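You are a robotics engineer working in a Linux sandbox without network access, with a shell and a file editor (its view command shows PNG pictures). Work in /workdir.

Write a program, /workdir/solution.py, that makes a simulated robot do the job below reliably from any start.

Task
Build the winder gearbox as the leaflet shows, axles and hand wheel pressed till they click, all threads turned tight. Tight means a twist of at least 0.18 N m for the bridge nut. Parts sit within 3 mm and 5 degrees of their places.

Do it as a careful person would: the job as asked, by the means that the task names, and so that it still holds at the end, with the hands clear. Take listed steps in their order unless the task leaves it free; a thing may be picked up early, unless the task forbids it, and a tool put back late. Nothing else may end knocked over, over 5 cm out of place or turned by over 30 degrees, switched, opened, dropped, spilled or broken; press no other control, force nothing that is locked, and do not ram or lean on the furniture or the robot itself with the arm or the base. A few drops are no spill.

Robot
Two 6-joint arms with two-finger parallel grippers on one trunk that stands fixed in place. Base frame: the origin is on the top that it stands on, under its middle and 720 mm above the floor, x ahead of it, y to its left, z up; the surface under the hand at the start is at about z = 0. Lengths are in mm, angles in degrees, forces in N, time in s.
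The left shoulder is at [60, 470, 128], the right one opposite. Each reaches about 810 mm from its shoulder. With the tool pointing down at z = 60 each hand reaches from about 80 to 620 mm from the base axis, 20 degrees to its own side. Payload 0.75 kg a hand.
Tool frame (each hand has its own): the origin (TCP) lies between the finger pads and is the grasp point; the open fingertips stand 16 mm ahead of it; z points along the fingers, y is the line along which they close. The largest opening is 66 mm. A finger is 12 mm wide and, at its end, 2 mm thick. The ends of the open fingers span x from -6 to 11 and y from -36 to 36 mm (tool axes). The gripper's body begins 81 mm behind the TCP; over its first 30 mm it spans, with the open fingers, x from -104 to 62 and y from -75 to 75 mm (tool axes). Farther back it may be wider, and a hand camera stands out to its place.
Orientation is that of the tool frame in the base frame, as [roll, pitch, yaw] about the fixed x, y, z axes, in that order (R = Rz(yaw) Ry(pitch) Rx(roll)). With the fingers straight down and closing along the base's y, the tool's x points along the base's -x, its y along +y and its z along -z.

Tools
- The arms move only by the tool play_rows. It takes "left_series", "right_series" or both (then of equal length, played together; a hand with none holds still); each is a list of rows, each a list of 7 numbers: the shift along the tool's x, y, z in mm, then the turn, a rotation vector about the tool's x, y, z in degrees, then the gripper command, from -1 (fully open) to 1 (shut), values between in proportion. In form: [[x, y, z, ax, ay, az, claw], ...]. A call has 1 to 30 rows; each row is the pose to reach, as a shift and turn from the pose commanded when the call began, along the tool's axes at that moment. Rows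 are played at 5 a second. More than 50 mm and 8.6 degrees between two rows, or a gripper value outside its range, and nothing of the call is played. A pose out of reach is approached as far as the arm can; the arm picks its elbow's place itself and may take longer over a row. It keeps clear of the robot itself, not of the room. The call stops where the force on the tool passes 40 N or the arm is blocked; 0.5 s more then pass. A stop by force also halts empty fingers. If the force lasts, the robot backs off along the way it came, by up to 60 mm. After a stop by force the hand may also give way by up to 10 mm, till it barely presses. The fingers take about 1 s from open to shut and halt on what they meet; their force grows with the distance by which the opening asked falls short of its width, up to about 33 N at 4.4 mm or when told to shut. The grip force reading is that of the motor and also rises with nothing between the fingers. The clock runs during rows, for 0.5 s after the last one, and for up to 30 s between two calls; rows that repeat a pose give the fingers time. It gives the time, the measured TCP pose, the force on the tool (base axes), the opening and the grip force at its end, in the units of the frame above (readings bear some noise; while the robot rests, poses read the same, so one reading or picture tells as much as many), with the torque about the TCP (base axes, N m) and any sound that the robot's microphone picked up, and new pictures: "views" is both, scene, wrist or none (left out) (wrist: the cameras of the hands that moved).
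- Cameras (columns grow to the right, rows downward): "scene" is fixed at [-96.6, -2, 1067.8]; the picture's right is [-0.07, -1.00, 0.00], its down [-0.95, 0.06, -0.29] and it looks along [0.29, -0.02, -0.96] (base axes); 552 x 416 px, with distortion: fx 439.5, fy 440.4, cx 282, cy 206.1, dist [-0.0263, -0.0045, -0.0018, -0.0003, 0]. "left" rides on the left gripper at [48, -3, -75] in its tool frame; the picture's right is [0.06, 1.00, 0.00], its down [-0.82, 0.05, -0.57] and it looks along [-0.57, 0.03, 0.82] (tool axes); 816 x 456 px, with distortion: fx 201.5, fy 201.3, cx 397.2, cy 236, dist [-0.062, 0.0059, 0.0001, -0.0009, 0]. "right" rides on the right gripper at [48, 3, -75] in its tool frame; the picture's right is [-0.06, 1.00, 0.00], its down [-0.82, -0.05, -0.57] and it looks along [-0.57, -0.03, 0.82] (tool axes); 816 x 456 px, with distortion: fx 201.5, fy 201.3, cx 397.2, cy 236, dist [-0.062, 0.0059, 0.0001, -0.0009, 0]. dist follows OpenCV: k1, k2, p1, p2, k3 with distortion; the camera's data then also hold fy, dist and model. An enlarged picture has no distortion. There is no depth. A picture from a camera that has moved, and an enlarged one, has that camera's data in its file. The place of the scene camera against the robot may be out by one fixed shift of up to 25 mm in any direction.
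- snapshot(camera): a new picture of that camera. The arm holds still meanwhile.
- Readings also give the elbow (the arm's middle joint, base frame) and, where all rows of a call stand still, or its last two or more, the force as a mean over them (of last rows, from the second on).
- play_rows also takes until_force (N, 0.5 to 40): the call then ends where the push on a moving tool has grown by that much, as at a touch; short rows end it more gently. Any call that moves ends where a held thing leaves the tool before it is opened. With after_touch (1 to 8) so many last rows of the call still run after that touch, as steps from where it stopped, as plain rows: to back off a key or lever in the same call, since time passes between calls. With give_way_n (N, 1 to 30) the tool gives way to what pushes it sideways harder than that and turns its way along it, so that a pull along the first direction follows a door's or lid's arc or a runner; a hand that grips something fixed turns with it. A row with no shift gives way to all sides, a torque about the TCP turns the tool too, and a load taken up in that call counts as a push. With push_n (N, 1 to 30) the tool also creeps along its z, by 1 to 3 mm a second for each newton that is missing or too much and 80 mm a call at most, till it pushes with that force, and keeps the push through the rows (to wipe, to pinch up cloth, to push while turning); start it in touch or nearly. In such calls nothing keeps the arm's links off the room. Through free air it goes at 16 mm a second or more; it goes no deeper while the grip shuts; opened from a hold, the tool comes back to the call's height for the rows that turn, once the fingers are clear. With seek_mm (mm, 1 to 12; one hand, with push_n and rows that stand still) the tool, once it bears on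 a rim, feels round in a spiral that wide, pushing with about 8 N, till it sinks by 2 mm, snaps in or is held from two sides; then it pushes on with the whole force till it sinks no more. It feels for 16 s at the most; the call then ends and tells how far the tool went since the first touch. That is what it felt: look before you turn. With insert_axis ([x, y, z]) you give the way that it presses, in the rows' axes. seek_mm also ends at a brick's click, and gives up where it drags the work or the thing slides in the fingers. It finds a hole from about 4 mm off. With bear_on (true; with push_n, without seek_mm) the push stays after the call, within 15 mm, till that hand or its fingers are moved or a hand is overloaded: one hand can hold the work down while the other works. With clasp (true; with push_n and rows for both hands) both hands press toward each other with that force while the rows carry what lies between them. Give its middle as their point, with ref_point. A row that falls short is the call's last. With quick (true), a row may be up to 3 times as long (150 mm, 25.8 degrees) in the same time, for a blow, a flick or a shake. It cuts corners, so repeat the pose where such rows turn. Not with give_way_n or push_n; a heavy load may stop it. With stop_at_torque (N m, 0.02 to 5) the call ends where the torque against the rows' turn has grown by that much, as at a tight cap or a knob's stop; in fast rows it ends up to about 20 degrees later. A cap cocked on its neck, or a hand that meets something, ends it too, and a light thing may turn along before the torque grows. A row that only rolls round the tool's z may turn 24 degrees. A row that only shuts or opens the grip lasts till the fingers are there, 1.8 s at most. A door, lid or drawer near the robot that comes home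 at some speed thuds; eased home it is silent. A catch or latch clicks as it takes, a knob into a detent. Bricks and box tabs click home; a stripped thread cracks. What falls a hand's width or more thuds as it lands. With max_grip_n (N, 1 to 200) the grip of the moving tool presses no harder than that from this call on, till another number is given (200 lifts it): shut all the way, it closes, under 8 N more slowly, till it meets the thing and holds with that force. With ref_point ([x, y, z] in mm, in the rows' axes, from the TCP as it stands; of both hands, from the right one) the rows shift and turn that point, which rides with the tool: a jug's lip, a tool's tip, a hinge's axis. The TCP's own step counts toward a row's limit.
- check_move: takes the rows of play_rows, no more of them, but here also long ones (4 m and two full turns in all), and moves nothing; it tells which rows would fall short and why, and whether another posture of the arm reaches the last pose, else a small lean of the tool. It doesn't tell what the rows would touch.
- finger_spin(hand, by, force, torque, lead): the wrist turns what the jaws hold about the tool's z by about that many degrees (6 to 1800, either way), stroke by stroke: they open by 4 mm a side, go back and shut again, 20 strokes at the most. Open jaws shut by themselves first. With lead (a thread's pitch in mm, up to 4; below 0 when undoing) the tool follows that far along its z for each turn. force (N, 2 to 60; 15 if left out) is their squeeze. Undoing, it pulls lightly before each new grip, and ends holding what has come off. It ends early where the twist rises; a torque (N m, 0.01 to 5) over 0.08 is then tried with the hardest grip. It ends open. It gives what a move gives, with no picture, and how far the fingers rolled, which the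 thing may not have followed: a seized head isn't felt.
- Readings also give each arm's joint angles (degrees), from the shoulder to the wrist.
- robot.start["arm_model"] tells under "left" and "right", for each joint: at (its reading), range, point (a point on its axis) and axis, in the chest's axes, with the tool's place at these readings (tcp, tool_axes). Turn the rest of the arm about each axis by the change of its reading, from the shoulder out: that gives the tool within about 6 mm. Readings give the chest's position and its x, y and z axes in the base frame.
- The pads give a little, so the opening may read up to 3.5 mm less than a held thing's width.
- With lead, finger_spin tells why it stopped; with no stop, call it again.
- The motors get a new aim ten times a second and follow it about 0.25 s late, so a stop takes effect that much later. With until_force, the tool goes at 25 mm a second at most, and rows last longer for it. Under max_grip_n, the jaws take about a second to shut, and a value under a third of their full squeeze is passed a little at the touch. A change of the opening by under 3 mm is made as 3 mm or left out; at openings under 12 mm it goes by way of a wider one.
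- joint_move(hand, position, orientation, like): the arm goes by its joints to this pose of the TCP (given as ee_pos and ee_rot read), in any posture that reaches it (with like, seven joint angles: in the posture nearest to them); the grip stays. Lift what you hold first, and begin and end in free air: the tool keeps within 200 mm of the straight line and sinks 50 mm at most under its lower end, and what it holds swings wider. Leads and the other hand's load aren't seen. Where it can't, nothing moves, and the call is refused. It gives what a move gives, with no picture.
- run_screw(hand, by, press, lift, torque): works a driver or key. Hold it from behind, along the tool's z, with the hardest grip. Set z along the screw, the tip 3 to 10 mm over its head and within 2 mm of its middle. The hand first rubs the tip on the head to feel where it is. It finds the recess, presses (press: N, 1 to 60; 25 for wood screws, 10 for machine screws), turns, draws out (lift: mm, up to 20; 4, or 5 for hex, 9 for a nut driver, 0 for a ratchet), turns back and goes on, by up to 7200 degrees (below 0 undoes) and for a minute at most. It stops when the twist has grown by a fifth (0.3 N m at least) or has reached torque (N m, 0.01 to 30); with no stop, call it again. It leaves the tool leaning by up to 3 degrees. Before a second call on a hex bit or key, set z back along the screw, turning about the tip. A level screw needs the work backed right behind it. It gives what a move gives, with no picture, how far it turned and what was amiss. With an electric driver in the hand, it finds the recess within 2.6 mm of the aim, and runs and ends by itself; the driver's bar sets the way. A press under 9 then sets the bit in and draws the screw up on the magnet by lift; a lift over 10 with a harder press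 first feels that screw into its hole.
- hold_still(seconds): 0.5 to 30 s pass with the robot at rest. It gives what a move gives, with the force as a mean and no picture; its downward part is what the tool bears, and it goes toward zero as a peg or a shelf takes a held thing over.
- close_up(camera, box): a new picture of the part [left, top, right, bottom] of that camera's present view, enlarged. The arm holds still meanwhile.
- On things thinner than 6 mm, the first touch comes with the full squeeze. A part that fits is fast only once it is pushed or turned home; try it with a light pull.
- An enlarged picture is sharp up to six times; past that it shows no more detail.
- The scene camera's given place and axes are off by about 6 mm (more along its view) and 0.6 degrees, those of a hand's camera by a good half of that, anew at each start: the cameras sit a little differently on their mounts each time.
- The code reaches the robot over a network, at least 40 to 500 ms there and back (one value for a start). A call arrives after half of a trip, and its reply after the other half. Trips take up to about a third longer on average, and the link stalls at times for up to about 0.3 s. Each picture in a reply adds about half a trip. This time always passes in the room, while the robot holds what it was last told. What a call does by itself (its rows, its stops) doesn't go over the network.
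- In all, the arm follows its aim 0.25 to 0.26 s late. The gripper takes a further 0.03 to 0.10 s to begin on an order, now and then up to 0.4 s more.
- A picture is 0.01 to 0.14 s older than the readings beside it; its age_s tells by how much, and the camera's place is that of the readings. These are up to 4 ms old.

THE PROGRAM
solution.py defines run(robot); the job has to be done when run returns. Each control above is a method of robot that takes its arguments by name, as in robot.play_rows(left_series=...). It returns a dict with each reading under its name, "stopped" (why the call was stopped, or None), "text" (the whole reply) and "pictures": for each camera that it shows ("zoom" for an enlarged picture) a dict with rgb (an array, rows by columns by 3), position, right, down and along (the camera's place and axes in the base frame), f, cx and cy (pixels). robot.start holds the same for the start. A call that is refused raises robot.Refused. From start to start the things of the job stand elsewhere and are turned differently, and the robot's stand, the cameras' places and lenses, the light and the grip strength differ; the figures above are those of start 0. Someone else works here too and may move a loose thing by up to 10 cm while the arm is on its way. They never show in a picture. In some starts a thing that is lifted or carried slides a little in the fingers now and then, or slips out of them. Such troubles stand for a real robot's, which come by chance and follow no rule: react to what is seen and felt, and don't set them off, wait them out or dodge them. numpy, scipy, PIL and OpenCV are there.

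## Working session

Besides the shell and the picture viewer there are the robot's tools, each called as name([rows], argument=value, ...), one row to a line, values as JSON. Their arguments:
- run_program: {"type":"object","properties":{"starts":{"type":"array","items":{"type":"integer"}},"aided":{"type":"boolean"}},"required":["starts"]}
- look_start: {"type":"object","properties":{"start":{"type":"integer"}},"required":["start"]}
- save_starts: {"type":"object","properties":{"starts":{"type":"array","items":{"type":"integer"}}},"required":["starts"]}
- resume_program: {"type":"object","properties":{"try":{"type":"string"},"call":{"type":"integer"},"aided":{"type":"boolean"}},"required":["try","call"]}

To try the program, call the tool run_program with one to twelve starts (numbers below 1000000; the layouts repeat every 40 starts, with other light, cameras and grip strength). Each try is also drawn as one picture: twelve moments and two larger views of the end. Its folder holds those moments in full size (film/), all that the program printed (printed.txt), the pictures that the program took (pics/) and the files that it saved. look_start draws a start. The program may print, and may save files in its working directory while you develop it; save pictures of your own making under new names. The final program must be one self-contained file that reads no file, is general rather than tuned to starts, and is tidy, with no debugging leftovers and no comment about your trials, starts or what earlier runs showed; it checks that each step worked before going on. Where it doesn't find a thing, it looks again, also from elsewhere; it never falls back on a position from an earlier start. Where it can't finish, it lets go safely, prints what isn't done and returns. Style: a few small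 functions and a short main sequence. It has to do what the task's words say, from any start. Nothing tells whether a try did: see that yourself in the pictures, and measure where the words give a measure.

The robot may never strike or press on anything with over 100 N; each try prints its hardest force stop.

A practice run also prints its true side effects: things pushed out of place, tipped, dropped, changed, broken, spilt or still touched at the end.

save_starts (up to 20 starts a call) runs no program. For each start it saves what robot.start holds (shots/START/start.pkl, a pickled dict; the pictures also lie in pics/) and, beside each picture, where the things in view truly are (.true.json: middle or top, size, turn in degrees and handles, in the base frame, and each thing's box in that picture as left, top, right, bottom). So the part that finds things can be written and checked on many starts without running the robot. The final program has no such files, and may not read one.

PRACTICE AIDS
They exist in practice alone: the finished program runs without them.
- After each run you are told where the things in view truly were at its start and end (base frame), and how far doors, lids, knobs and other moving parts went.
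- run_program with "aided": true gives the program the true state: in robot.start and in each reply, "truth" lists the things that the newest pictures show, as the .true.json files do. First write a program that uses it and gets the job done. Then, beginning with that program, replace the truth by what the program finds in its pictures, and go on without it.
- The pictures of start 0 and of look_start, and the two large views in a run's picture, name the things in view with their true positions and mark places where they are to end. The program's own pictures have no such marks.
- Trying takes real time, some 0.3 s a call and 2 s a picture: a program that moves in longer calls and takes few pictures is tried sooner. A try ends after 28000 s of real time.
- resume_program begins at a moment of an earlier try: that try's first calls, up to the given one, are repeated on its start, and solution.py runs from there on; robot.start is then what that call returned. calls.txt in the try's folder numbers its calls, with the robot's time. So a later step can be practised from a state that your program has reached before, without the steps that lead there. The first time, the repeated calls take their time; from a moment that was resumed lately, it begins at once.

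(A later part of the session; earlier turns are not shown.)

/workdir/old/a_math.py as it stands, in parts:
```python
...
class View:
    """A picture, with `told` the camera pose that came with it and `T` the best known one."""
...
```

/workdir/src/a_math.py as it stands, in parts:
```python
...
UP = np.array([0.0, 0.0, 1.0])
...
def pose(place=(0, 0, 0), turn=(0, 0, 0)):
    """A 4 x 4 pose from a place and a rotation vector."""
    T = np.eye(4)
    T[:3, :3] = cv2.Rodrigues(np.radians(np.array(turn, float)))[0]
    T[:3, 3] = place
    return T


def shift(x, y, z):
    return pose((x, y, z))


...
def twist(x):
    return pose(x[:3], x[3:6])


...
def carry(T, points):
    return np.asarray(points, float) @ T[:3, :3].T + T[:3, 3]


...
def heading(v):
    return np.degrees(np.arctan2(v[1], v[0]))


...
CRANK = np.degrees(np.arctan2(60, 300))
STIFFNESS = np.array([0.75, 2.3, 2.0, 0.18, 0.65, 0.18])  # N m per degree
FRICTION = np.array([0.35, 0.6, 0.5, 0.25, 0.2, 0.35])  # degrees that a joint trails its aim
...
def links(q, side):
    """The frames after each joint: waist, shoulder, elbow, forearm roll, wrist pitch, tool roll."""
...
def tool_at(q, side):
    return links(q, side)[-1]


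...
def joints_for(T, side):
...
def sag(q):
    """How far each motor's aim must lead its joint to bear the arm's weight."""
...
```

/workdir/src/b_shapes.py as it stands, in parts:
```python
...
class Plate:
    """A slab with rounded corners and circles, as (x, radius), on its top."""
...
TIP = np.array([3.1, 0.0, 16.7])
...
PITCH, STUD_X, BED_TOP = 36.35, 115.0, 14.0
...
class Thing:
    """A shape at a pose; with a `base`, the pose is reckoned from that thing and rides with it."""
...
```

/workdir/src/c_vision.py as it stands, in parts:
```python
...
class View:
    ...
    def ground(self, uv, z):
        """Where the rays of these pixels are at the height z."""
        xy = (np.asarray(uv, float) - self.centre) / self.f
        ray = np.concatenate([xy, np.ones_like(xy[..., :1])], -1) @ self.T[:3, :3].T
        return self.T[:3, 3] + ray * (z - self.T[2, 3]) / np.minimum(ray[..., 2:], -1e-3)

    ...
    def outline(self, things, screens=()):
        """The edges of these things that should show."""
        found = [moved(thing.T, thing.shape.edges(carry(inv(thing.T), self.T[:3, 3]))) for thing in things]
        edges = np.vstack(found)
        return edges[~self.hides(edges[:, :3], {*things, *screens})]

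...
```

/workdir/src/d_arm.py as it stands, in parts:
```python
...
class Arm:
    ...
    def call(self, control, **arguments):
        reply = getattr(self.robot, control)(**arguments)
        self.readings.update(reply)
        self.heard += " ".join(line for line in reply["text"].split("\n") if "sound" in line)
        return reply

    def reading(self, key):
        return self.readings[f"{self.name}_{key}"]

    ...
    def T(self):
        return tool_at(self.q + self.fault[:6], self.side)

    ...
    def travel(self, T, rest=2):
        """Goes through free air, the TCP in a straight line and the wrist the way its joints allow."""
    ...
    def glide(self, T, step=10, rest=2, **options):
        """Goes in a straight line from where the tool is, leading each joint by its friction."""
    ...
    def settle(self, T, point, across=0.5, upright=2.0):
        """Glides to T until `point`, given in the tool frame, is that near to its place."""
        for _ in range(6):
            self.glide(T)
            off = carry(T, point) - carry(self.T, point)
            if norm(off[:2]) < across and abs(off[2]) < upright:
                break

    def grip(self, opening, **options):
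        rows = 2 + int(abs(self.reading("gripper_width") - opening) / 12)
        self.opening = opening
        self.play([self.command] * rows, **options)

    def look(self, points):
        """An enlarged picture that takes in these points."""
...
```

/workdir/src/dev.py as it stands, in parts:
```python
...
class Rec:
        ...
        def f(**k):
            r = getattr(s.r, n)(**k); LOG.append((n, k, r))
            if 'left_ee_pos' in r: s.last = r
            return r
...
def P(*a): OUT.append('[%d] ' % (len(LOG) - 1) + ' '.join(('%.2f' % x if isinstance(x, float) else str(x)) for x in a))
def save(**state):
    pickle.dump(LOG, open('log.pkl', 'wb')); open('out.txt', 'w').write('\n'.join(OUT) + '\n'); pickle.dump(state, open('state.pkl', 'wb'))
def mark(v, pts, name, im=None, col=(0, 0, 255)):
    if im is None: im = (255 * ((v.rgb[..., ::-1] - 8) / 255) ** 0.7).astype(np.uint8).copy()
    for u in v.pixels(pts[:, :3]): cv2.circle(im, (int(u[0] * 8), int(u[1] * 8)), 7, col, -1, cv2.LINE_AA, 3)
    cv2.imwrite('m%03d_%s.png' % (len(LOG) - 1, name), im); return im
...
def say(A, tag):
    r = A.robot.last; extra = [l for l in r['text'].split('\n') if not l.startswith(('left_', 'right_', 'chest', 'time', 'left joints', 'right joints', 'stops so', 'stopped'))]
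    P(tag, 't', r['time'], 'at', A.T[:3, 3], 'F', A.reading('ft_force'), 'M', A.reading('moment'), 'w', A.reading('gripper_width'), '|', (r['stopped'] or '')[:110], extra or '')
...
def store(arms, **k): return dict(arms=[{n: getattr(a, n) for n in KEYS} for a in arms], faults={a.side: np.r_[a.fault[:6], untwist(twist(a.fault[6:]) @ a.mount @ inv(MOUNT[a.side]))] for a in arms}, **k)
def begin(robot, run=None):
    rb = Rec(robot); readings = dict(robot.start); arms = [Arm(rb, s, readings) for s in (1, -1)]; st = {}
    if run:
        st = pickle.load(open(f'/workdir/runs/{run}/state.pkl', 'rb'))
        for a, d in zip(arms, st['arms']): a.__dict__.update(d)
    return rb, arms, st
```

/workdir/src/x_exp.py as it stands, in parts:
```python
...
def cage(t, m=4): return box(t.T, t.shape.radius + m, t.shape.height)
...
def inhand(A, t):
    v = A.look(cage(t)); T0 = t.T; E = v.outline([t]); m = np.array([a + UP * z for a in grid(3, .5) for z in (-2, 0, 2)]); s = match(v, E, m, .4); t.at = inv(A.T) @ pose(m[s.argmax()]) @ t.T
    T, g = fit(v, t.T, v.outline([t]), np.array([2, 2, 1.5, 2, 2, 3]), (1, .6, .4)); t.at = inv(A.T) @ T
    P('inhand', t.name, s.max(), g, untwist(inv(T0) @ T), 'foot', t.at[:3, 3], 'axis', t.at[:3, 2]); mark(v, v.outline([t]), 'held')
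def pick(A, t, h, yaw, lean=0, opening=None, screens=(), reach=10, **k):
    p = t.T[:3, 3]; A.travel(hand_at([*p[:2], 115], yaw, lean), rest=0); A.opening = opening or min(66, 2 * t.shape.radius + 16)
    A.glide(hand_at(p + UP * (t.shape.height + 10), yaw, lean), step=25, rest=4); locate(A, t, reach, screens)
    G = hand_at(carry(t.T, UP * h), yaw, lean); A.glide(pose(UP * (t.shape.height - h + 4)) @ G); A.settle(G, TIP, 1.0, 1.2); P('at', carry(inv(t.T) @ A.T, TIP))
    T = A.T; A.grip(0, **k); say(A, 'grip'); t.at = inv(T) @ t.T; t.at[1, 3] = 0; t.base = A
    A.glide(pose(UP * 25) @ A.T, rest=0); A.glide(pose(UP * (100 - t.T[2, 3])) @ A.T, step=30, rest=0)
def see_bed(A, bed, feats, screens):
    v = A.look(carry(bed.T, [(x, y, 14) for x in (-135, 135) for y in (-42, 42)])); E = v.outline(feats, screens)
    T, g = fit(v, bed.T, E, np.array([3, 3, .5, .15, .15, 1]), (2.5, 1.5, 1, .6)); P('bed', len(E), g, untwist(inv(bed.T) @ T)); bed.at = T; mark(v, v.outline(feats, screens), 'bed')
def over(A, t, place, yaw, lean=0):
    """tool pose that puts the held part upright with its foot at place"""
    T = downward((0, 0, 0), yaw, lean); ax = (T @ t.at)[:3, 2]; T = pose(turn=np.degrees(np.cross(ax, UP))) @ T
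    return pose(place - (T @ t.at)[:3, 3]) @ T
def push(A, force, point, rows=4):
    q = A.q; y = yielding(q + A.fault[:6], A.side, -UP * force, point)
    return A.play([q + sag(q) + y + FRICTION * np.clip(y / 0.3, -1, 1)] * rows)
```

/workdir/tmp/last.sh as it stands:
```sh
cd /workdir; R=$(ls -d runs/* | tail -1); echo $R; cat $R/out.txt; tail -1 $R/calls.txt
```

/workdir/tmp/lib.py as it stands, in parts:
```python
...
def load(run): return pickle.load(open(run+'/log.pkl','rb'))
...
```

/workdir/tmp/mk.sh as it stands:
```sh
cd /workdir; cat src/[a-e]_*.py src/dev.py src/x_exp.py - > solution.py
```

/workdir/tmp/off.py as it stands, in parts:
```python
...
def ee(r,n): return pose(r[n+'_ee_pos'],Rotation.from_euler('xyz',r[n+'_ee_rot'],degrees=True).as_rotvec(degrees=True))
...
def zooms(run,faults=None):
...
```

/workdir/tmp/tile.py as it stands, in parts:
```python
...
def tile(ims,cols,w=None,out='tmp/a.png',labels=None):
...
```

View /workdir/tmp/a.png

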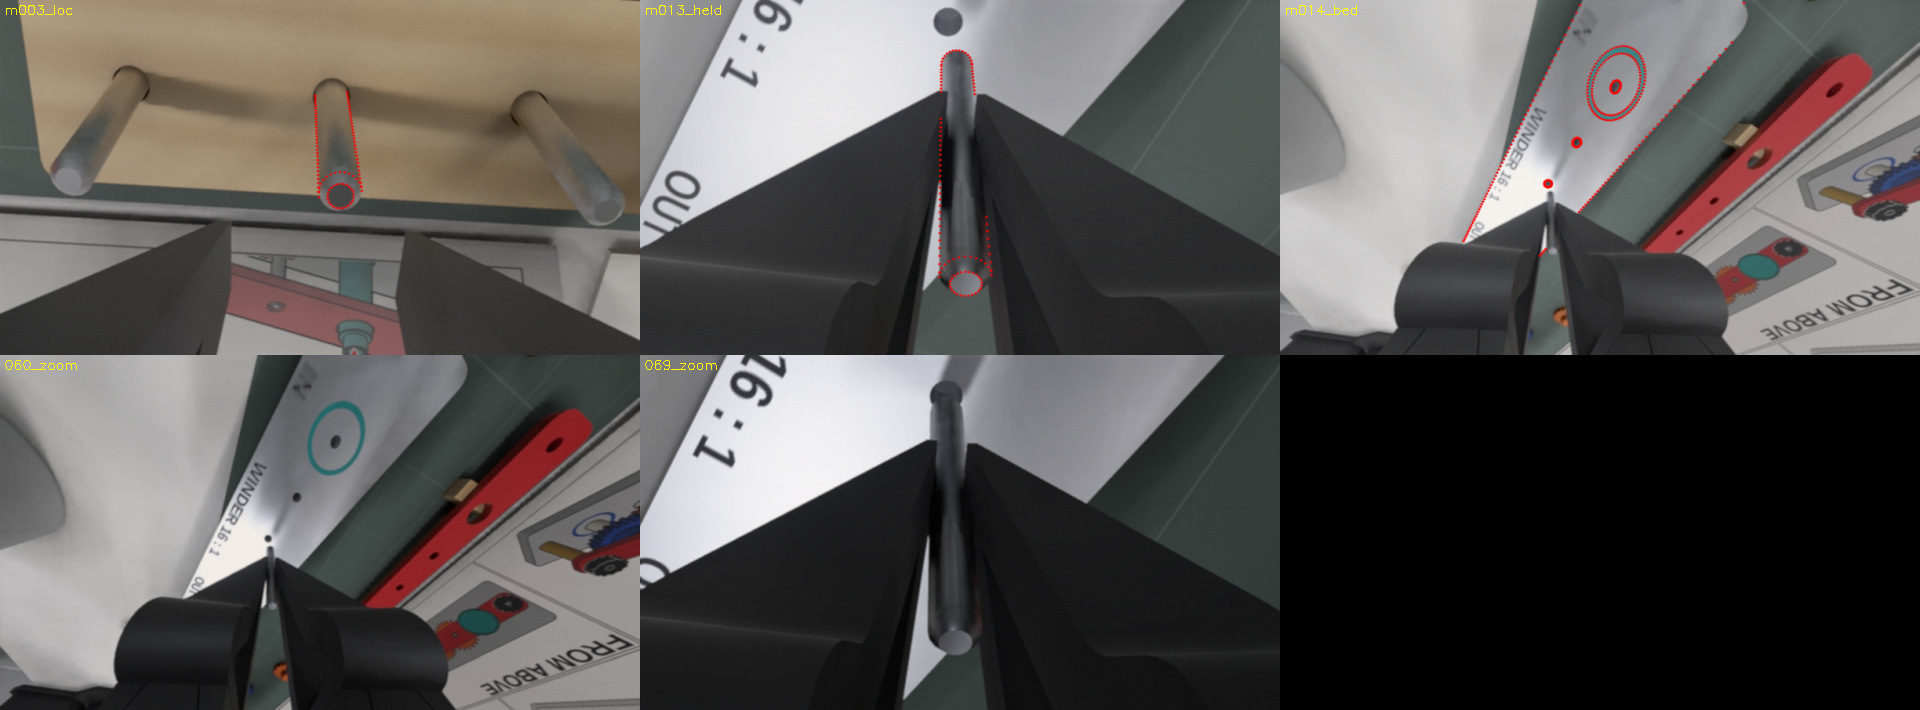

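```bash
cd /workdir; cat > tmp/t17.py <<'EOF'
exec(open('/workdir/tmp/off.py').read())
def jac(q,s):
    F=links(q,s); p=F[-1][:3,3]; return np.array([np.r_[np.cross(f[:3,a],p-f[:3,3])/1000,f[:3,a]] for f,a in zip(F,(2,1,1,0,1,2))])
def series(run,prev=None):
    L=pickle.load(open(f'runs/{run}/log.pkl','rb')); cmd={}; out=[]
    if prev:
        for s,a in zip((1,-1),pickle.load(open(f'runs/{prev}/state.pkl','rb'))['arms']): cmd[s]=tool_at(a['command'],s)
    for n,k,r in L:
        for nm,s in (('left',1),('right',-1)):
            if n=='joint_move' and k['hand']==nm: cmd[s]=pose(k['position'],Rotation.from_euler('xyz',k['orientation'],degrees=True).as_rotvec(degrees=True))
            if n=='play_rows' and nm+'_series' in k:
                if r['stopped']: return out
                cmd[s]=cmd[s]@twist(k[nm+'_series'][-1]); q=joints_for(ee(r,nm),s); w=np.r_[r[nm+'_ft_force'],r[nm+'_moment']]
                out.append((s,joints_for(cmd[s],s)-q-sag(q),-jac(q,s)@w))
    return out
for runs in ([('014_start0',None),('015_start0','014_start0')],[('014_start2',None)],[('014_start21',None)],[('014_start26',None)]):
    D=sum((series(*r) for r in runs),[])
    for s in (1,-1):
        d=np.array([x[1] for x in D if x[0]==s]); t=np.array([x[2] for x in D if x[0]==s]); fits=[np.polyfit(d[:,j],t[:,j],1) for j in range(6)]
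        print(runs[0][0],s,len(d),np.array(fits)[:,0],np.array(fits)[:,1],np.array([np.std(t[:,j]-np.polyval(fits[j],d[:,j])) for j in range(6)]))
for x in series('015_start0','014_start0')[-9:]: print(x[1],x[2])
EOF
python3 tmp/t17.py
```

```text
014_start0 1 32 [ 0.7   3.75  4.15  0.17 -0.31  0.19] [-0.03 -0.67 -0.33  0.    0.16  0.01] [0.24 1.71 1.04 0.13 1.19 0.06]
014_start0 -1 9 [ 1.   -2.15  4.95  0.26 -5.96  0.25] [ 0.12  0.57 -0.57 -0.05 -0.35  0.01] [0.2  0.41 1.08 0.12 1.4  0.05]
014_start2 1 8 [ 1.4  -1.01  7.14  0.73  0.45  0.28] [ 0.06 -0.03 -1.01 -0.08 -1.23  0.01] [0.21 0.45 0.36 0.14 1.47 0.07]
014_start2 -1 9 [ 0.98 -1.62  4.   -0.14 -4.    0.22] [-0.01  0.02 -0.84 -0.03 -0.83  0.01] [0.33 0.25 1.47 0.16 1.54 0.07]
014_start21 1 8 [ 1.18 -1.65  5.51 -1.43 -1.32  0.16] [-0.07 -0.46  0.6   0.11  0.79 -0.  ] [0.18 0.65 2.17 0.06 2.37 0.04]
014_start21 -1 9 [ 0.08 -0.23  4.95  0.85 -0.05  0.11] [ 0.07  0.04 -0.48  0.01 -0.35  0.04] [0.26 0.47 0.84 0.22 0.96 0.11]
014_start26 1 8 [ 0.39 -1.47  5.59 -0.55 -0.05  0.25] [-0.07 -0.06 -1.87 -0.05 -1.1  -0.02] [0.17 0.67 1.88 0.1  1.73 0.06]
014_start26 -1 9 [ 1.74 -1.53  8.79 -0.42  0.23  0.21] [-0.04  0.13 -2.11 -0.04 -0.66 -0.  ] [0.18 0.47 0.85 0.15 1.51 0.05]
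[-0.04  0.06 -0.46 -0.03  0.02 -0.2 ] [-0.1  -1.4  -2.18 -0.07 -1.08  0.02]
[-0.08  0.13  0.06 -0.05  0.41 -0.24] [-0.02  0.44  2.34 -0.06  1.43 -0.05]
[ 0.    0.81  0.43 -0.03 -0.12 -0.22] [-0.35  1.63  0.83 -0.18 -0.17  0.04]
[ 0.09  0.98  0.36  0.   -0.11 -0.15] [-0.26  2.26  0.5  -0.11 -0.68  0.04]
[-0.01  1.31  0.97 -0.08  0.11 -0.12] [-0.27  5.13  3.26 -0.13  0.23 -0.  ]
[-0.03  2.32  1.32 -0.06  0.24  0.01] [ 0.01  8.4   4.51  0.03 -0.22 -0.01]
[ 0.01  2.91  2.05 -0.21 -0.06  0.01] [ 0.18 11.57  7.66  0.1   0.53 -0.01]
[-0.04  3.    2.05 -0.14  0.71 -0.12] [-0.75 11.84  9.37 -0.25  1.68  0.05]
[-0.05  3.61  2.8  -0.11  0.07 -0.01] [-0.2  15.69 11.15 -0.03  1.4  -0.02]
```

```bash
cd /workdir; sed -i 's/STIFFNESS = np.array(\[0.75, 2.3, 2.0,/STIFFNESS = np.array([0.75, 4.4, 4.0,/' src/a_math.py; sed -i 's/if "sound" in line/if line.startswith("heard")/' src/d_arm.py
python3 - <<'EOF'
exec(open('/workdir/tmp/off.py').read())
st=pickle.load(open('runs/014_start0/state.pkl','rb')); Z={v.i:v for v in zooms('013_start0',st['faults'])}
print(Z[3].ground((462,190),14),Z[4].ground((431*1.275,145*1.275),14))
r=pickle.load(open('shots/0/start.pkl','rb')); p=r['pictures']['scene']; T=pose(p['position']); T[:3,:3]=np.array([p['right'],p['down'],p['along']]).T; v=View(p,T,None); print(v.ground((437,173),14),v.ground((374,184),20))
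EOF
cat >> src/x_exp.py <<'EOF'
def thread(A, t, bed, fixed, x, entry, seat, yaw, lean=0, wiggle=False, release=True):
    rel = lambda: carry(inv(bed.T) @ t.T, (0, 0, 0)) - (x, 0, 0)
    tip = lambda tag: P(tag, rel(), (inv(bed.T) @ t.T)[:2, 2] * 57, 'F', A.reading('ft_force'), A.heard)
    goal = lambda z, turn=0: over(A, t, carry(bed.T, (x, 0, z)), yaw + turn, lean)
    A.travel(goal(100), rest=0); A.glide(goal(entry + 12), step=25, rest=4); inhand(A, t)
    see_bed(A, bed, [f for f in fixed if f.name in ('bed', 'stud', 'axle')], fixed + [t])
    for i in range(4):
        A.settle(goal(entry + 3.5), t.at[:3, 3]); tip('hover'); A.glide(goal(entry - 6), step=3); tip('enter')
        if rel()[2] < entry - 3: break
        A.look(cage(t)); A.glide(goal(entry + 10), rest=4); inhand(A, t)
    else: raise Exception('no entry')
    A.glide(goal(seat - 2), step=8); tip('down')
    if wiggle:
        for turn in (4, 8, 12, 16, 20, 12, 4, -4):
            if rel()[2] < seat + 3: break
            A.glide(goal(rel()[2] - 3, turn), rest=1); tip('turn %d' % turn)
    if t.name == 'axle':
        for F in (6, 10, 14, 18):
            if A.heard: break
            push(A, F, t.T[:3, 3]); tip(F)
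        A.heard = ''
    if not release: return
    A.glide(A.T, rest=0); A.grip(A.reading('gripper_width') + 9); t.base, t.at = bed, shift(x, 0, seat); fixed.append(t)
    A.glide(pose(UP * (112 - carry(A.T, TIP)[2])) @ A.T, step=15, rest=3); say(A, 'clear'); v = A.look(cage(t, 25)); mark(v, v.outline([t], fixed), 'done')
def scene(st):
    bed = Thing('bed', st['B']); return bed, [bed] + [Thing('stud', shift(s * STUD_X, 0, 14), bed) for s in (-1, 1)] + [Thing(n, at, bed) for n, at in st.get('placed', [])]
def keep(st, arms, bed, fixed): save(**{**st, **store(arms), 'B': bed.T, 'placed': [(f.name, f.at) for f in fixed[3:]]})
EOF
sh tmp/mk.sh <<'EOF'
def run(robot):
    rb,arms,st=begin(robot,'014_start0'); L,R=arms; bed,fixed=scene(st)
    try:
        rack=Thing('rack',pose((346,320,0),(0,0,90)),shape=Plate(220,40,20,3)); ax=heading(bed.T[:3,0])
        for i,(y,lean) in enumerate(((245,30),(283,15),(321,0),(359,0),(397,0))):
            t=Thing('axle',shift(345,y,6)); pick(L,t,27,180,lean,screens=[rack]); thread(L,t,bed,fixed,(2-i)*PITCH,14,6,ax+180+(20 if lean else 0),lean)
    finally: keep(st,arms,bed,fixed)
EOF
```

```text
[224.84 235.76  14.  ] [246.27 398.88  14.  ]
[ 287.66 -425.84   14.  ] [ 266.42 -259.22   20.  ]
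```

resume_program(try="014_start0", call=31, aided=true)

```text
start 0: the program crashed; ended at 286 s after 115 calls; force stops 0; side effects: gb axle1 is still touched; picture: runs/016_start0/film.png
truly, at the start (base frame, mm): gearbox bed middle [213.0, 36.0, 39.0], turned -102.0 degrees; short spacer middle [295.0, 310.0, 4.0], turned 98.0 degrees; medium spacer middle [298.0, 371.0, 9.0], turned 66.0 degrees; long spacer middle [132.0, 202.0, 13.0], turned 2.0 degrees; input gear middle [182.0, -403.0, 34.0], turned -75.0 degrees; double gear middle [333.0, -167.0, 9.0], turned -42.0 degrees; double gear middle [87.0, -269.0, 9.0], turned -8.0 degrees; double gear middle [109.0, -156.0, 9.0], turned 8.0 degrees; output gear middle [277.0, -267.0, 10.0], turned 142.0 degrees; pillar middle [207.0, 362.0, 24.0], turned 174.0 degrees; pillar middle [308.0, 188.0, 24.0], turned 51.0 degrees; gearbox bridge middle [350.0, 40.0, 15.0], turned -90.0 degrees; gear axle middle [355.0, 391.0, 38.0], turned -90.0 degrees; gear axle middle [355.0, 353.0, 38.0], turned -90.0 degrees; gear axle middle [355.0, 315.0, 38.0], turned -90.0 degrees; gear axle middle [355.0, 277.0, 38.0], turned -90.0 degrees
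truly, at the end (base frame, mm): gearbox bed middle [213.0, 37.0, 39.0], turned -102.0 degrees; short spacer middle [295.0, 310.0, 4.0], turned 98.0 degrees; medium spacer middle [298.0, 371.0, 9.0], turned 66.0 degrees; long spacer middle [132.0, 202.0, 13.0], turned 2.0 degrees; input gear middle [182.0, -403.0, 34.0], turned -75.0 degrees; double gear middle [333.0, -167.0, 9.0], turned -42.0 degrees; double gear middle [87.0, -269.0, 9.0], turned -8.0 degrees; double gear middle [109.0, -156.0, 9.0], turned 8.0 degrees; output gear middle [277.0, -267.0, 10.0], turned 142.0 degrees; pillar middle [207.0, 362.0, 24.0], turned 174.0 degrees; pillar middle [308.0, 188.0, 24.0], turned 51.0 degrees; gearbox bridge middle [350.0, 40.0, 15.0], turned -90.0 degrees; gear axle middle [354.0, 394.0, 38.0], turned -90.0 degrees; gear axle middle [221.0, 70.0, 58.0], turned -148.0 degrees; gear axle middle [213.0, 37.0, 38.0], turned 169.0 degrees; gear axle middle [205.0, 1.0, 38.0], turned -149.0 degrees
Traceback (most recent call last):
  File "solution.py", line 656, in run
    t=Thing('axle',shift(345,y,6)); pick(L,t,27,180,lean,screens=[rack]); thread(L,t,bed,fixed,(2-i)*PITCH,14,6,ax+180+(20 if lean else 0),lean)
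                                                                          ~~~~~~^^^^^^^^^^^^^^^^^^^^^^^^^^^^^^^^^^^^^^^^^^^^^^^^^^^^^^^^^^^^^^^^
  File "solution.py", line 634, in thread
    else: raise Exception('no entry')
          ^^^^^^^^^^^^^^^^^^^^^^^^^^^
Exception: no entry
```

```bash
sh /workdir/tmp/last.sh
```

```text
runs/016_start0
[3] locate axle 0.56 0.61 [350.41 244.01   5.88   0.05  -0.03   0.  ]
[5] at [ 0.37 -0.33 27.42]
[6] grip t 100.00 at [344.07 244.17  48.21] F [-0.6, 2.5, 2.7] M [-0.11, -0.03, 0.04] w 4.40 |  
[11] inhand axle 0.69 0.80 [-1.49  1.11 -0.62 -0.64 -0.12 -0.01] foot [18.83  1.11 39.98] axis [-0.5   0.   -0.86]
[12] bed 321 0.86 [ 0.89  0.25  0.26  0.02 -0.02 -0.17]
[15] hover [ 0.08  0.42 18.55] [-0.07  0.03] F [-2.1, 3.2, 1.4] 
[16] enter [0.96 0.36 9.55] [-0.3  -0.21] F [0.7, -0.4, 5.0] 
[17] down [0.77 0.05 6.17] [-0.33 -0.15] F [-0.7, -2.0, 4.1] 
[18] 6 [-0.38 -0.77  4.71] [ 0.03 -0.26] F [1.0, -3.2, 6.4] 
[19] 10 [-1.06 -1.1   4.25] [ 0.46 -0.55] F [1.8, -4.5, 8.5] 
[20] 14 [-1.07 -1.24  4.27] [ 0.66 -0.84] F [1.8, -7.5, 12.6] 
[21] 18 [-2.34 -2.04  3.16] [ 1.4  -1.15] F [1.4, -4.2, 13.3] 
[24] clear t 132.70 at [193.55 -26.05 129.76] F [2.0, -2.6, -4.5] M [0.07, 0.0, -0.04] w 13.60 |  
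[28] locate axle 0.44 0.76 [344.65 283.3    5.61  -0.06  -0.07  -0.  ]
[30] at [ 0.3   0.04 27.01]
[31] grip t 146.20 at [344.13 284.52  49.31] F [-0.2, 0.7, 4.1] M [-0.04, 0.04, -0.07] w 4.40 |  
[36] inhand axle 0.72 0.86 [ 1.83  1.09 -2.16 -0.21 -0.63  0.  ] foot [ 9.33  1.1  45.23] axis [-0.25  0.   -0.97]
[37] bed 258 0.94 [-0.69 -0.47 -0.17 -0.   -0.01  0.02]
[43] hover [ 0.39  0.02 18.39] [-0.14  0.02] F [0.3, -2.2, 0.1] 
[44] enter [0.7  0.54 9.16] [-0.45 -0.28] F [0.2, 0.9, 4.2] 
[45] down [0.49 0.35 6.03] [-0.02 -0.01] F [-3.4, 8.5, 0.1] 
[46] 6 [-0.41 -0.18  3.97] [ 0.2  -0.03] F [0.9, -5.2, 7.4] 
[47] 10 [-0.5  -0.65  2.99] [0.29 0.02] F [0.8, -5.5, 9.1] heard: snap
[50] clear t 178.70 at [199.49   5.1  130.24] F [0.3, -0.4, -5.9] M [-0.12, 0.03, -0.1] w 13.60 |  
[54] locate axle 0.58 0.86 [343.87 323.55   5.58   0.04  -0.06  -0.06]
[56] at [-0.29  0.38 26.94]
[57] grip t 191.40 at [345.21 323.19  48.57] F [-1.7, 1.1, 2.4] M [0.06, -0.07, 0.08] w 4.40 |  
[62] inhand axle 0.58 0.65 [ 1.43  0.87  1.84 -0.53  0.07 -0.  ] foot [ 1.47  0.87 41.81] axis [-0.01  0.01 -1.  ]
[63] bed 617 0.59 [-0.24 -0.07 -0.08  0.    0.06  0.05]
[64] hover [-0.31  0.2  17.73] [-0.15 -0.15] F [1.0, 1.9, 1.9] 
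[65] enter [-0.36 -0.08  8.46] [-0.06 -0.14] F [0.4, -1.3, 3.7] 
[66] down [0.05 0.05 8.21] [-0.26 -0.03] F [-1.4, 2.8, 10.6] 
[67] 6 [-0.16 -0.41  7.21] [-0.26 -0.02] F [0.7, -0.9, 10.2] heard: snap
[70] clear t 214.70 at [206.38  39.45 129.37] F [0.9, -1.4, -5.2] M [-0.11, -0.04, 0.06] w 13.60 |  
[74] locate axle 0.58 0.84 [343.29 362.11   5.57  -0.01  -0.05  -0.05]
[76] at [ 0.64 -0.7  26.76]
[77] grip t 227.90 at [346.03 361.18  48.02] F [1.8, -0.3, 4.6] M [-0.04, 0.17, -0.04] w 4.40 |  
[82] inhand axle 0.55 0.49 [ 1.69 -0.03 -1.84  0.04 -0.15  0.  ] foot [ 2.07 -0.03 45.29] axis [ 0. -0. -1.]
[83] bed 773 0.55 [-0.21 -0.16  0.03 -0.02  0.05 -0.12]
[85] hover [ 0.35 -0.16 18.71] [-0.15 -0.02] F [-3.6, 9.1, 0.2] 
[86] enter [ 0.69  0.62 13.13] [-0.46 -0.29] F [1.5, -3.4, 12.8] 
[89] inhand axle 0.55 0.57 [-0.32 -0.15  0.05  0.58 -0.52 -0.  ] foot [ 2.39 -0.18 45.25] axis [ 0.01 -0.01 -1.  ]
[95] hover [ 0.51  0.33 17.88] [-0.28 -0.08] F [0.1, 0.4, 0.9] 
[96] enter [ 0.37  1.23 13.17] [-0.28 -0.37] F [1.8, -1.3, 12.4] 
[99] inhand axle 0.52 0.63 [-3.76 -0.23 -0.16  0.22  0.57  0.02] foot [ 6.15 -0.41 45.45] axis [ 0.   -0.02 -1.  ]
[105] hover [ 0.4   0.05 17.74] [-0.22 -0.08] F [0.9, -2.3, 0.0] 
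[106] enter [ 0.92  1.02 12.57] [-0.42 -0.37] F [0.9, -1.7, 12.4] 
[109] inhand axle 0.53 0.55 [ 2.29  0.03  1.65 -0.19 -0.31 -0.  ] foot [ 3.86 -0.4  43.79] axis [ 0.01 -0.01 -1.  ]
[111] hover [ 0.38 -0.06 19.45] [-0.02  0.09] F [-3.7, 9.5, -0.5] 
[112] enter [ 1.15  1.12 14.25] [-0.32 -0.29] F [0.0, -2.3, 13.9] 
[115] inhand axle 0.47 0.40 [-3.21 -0.05 -2.31  0.17  0.5   0.01] foot [ 7.05 -0.42 46.12] axis [-0.   -0.01 -1.  ]
146 285.2 s close_up
```

```bash
cd /workdir; R=runs/016_start0; python3 - <<'EOF'
exec(open('/workdir/tmp/off.py').read())
st=pickle.load(open('runs/016_start0/state.pkl','rb')); Z={v.i:v for v in zooms('016_start0',st['faults'])}
g=lambda v:(255*((v.rgb[...,::-1]-8)/255.)**.7).astype(np.uint8)
ims=[g(Z[i])[:,260:560] for i in (11,36,62,82,87,89,97,99)]+[cv2.imread(f'runs/016_start0/m{i:03d}_held.png')[:,260:560] for i in (11,82,89,99)]
tile(ims,6,320,labels=[11,36,62,82,87,89,97,99,11,82,89,99]); tile([cv2.imread(f'runs/016_start0/{n}.png') for n in ('m025_done','m051_done','m071_done','m083_bed')],2,800,out='tmp/b.png')
EOF
```

```text
(no output)
```

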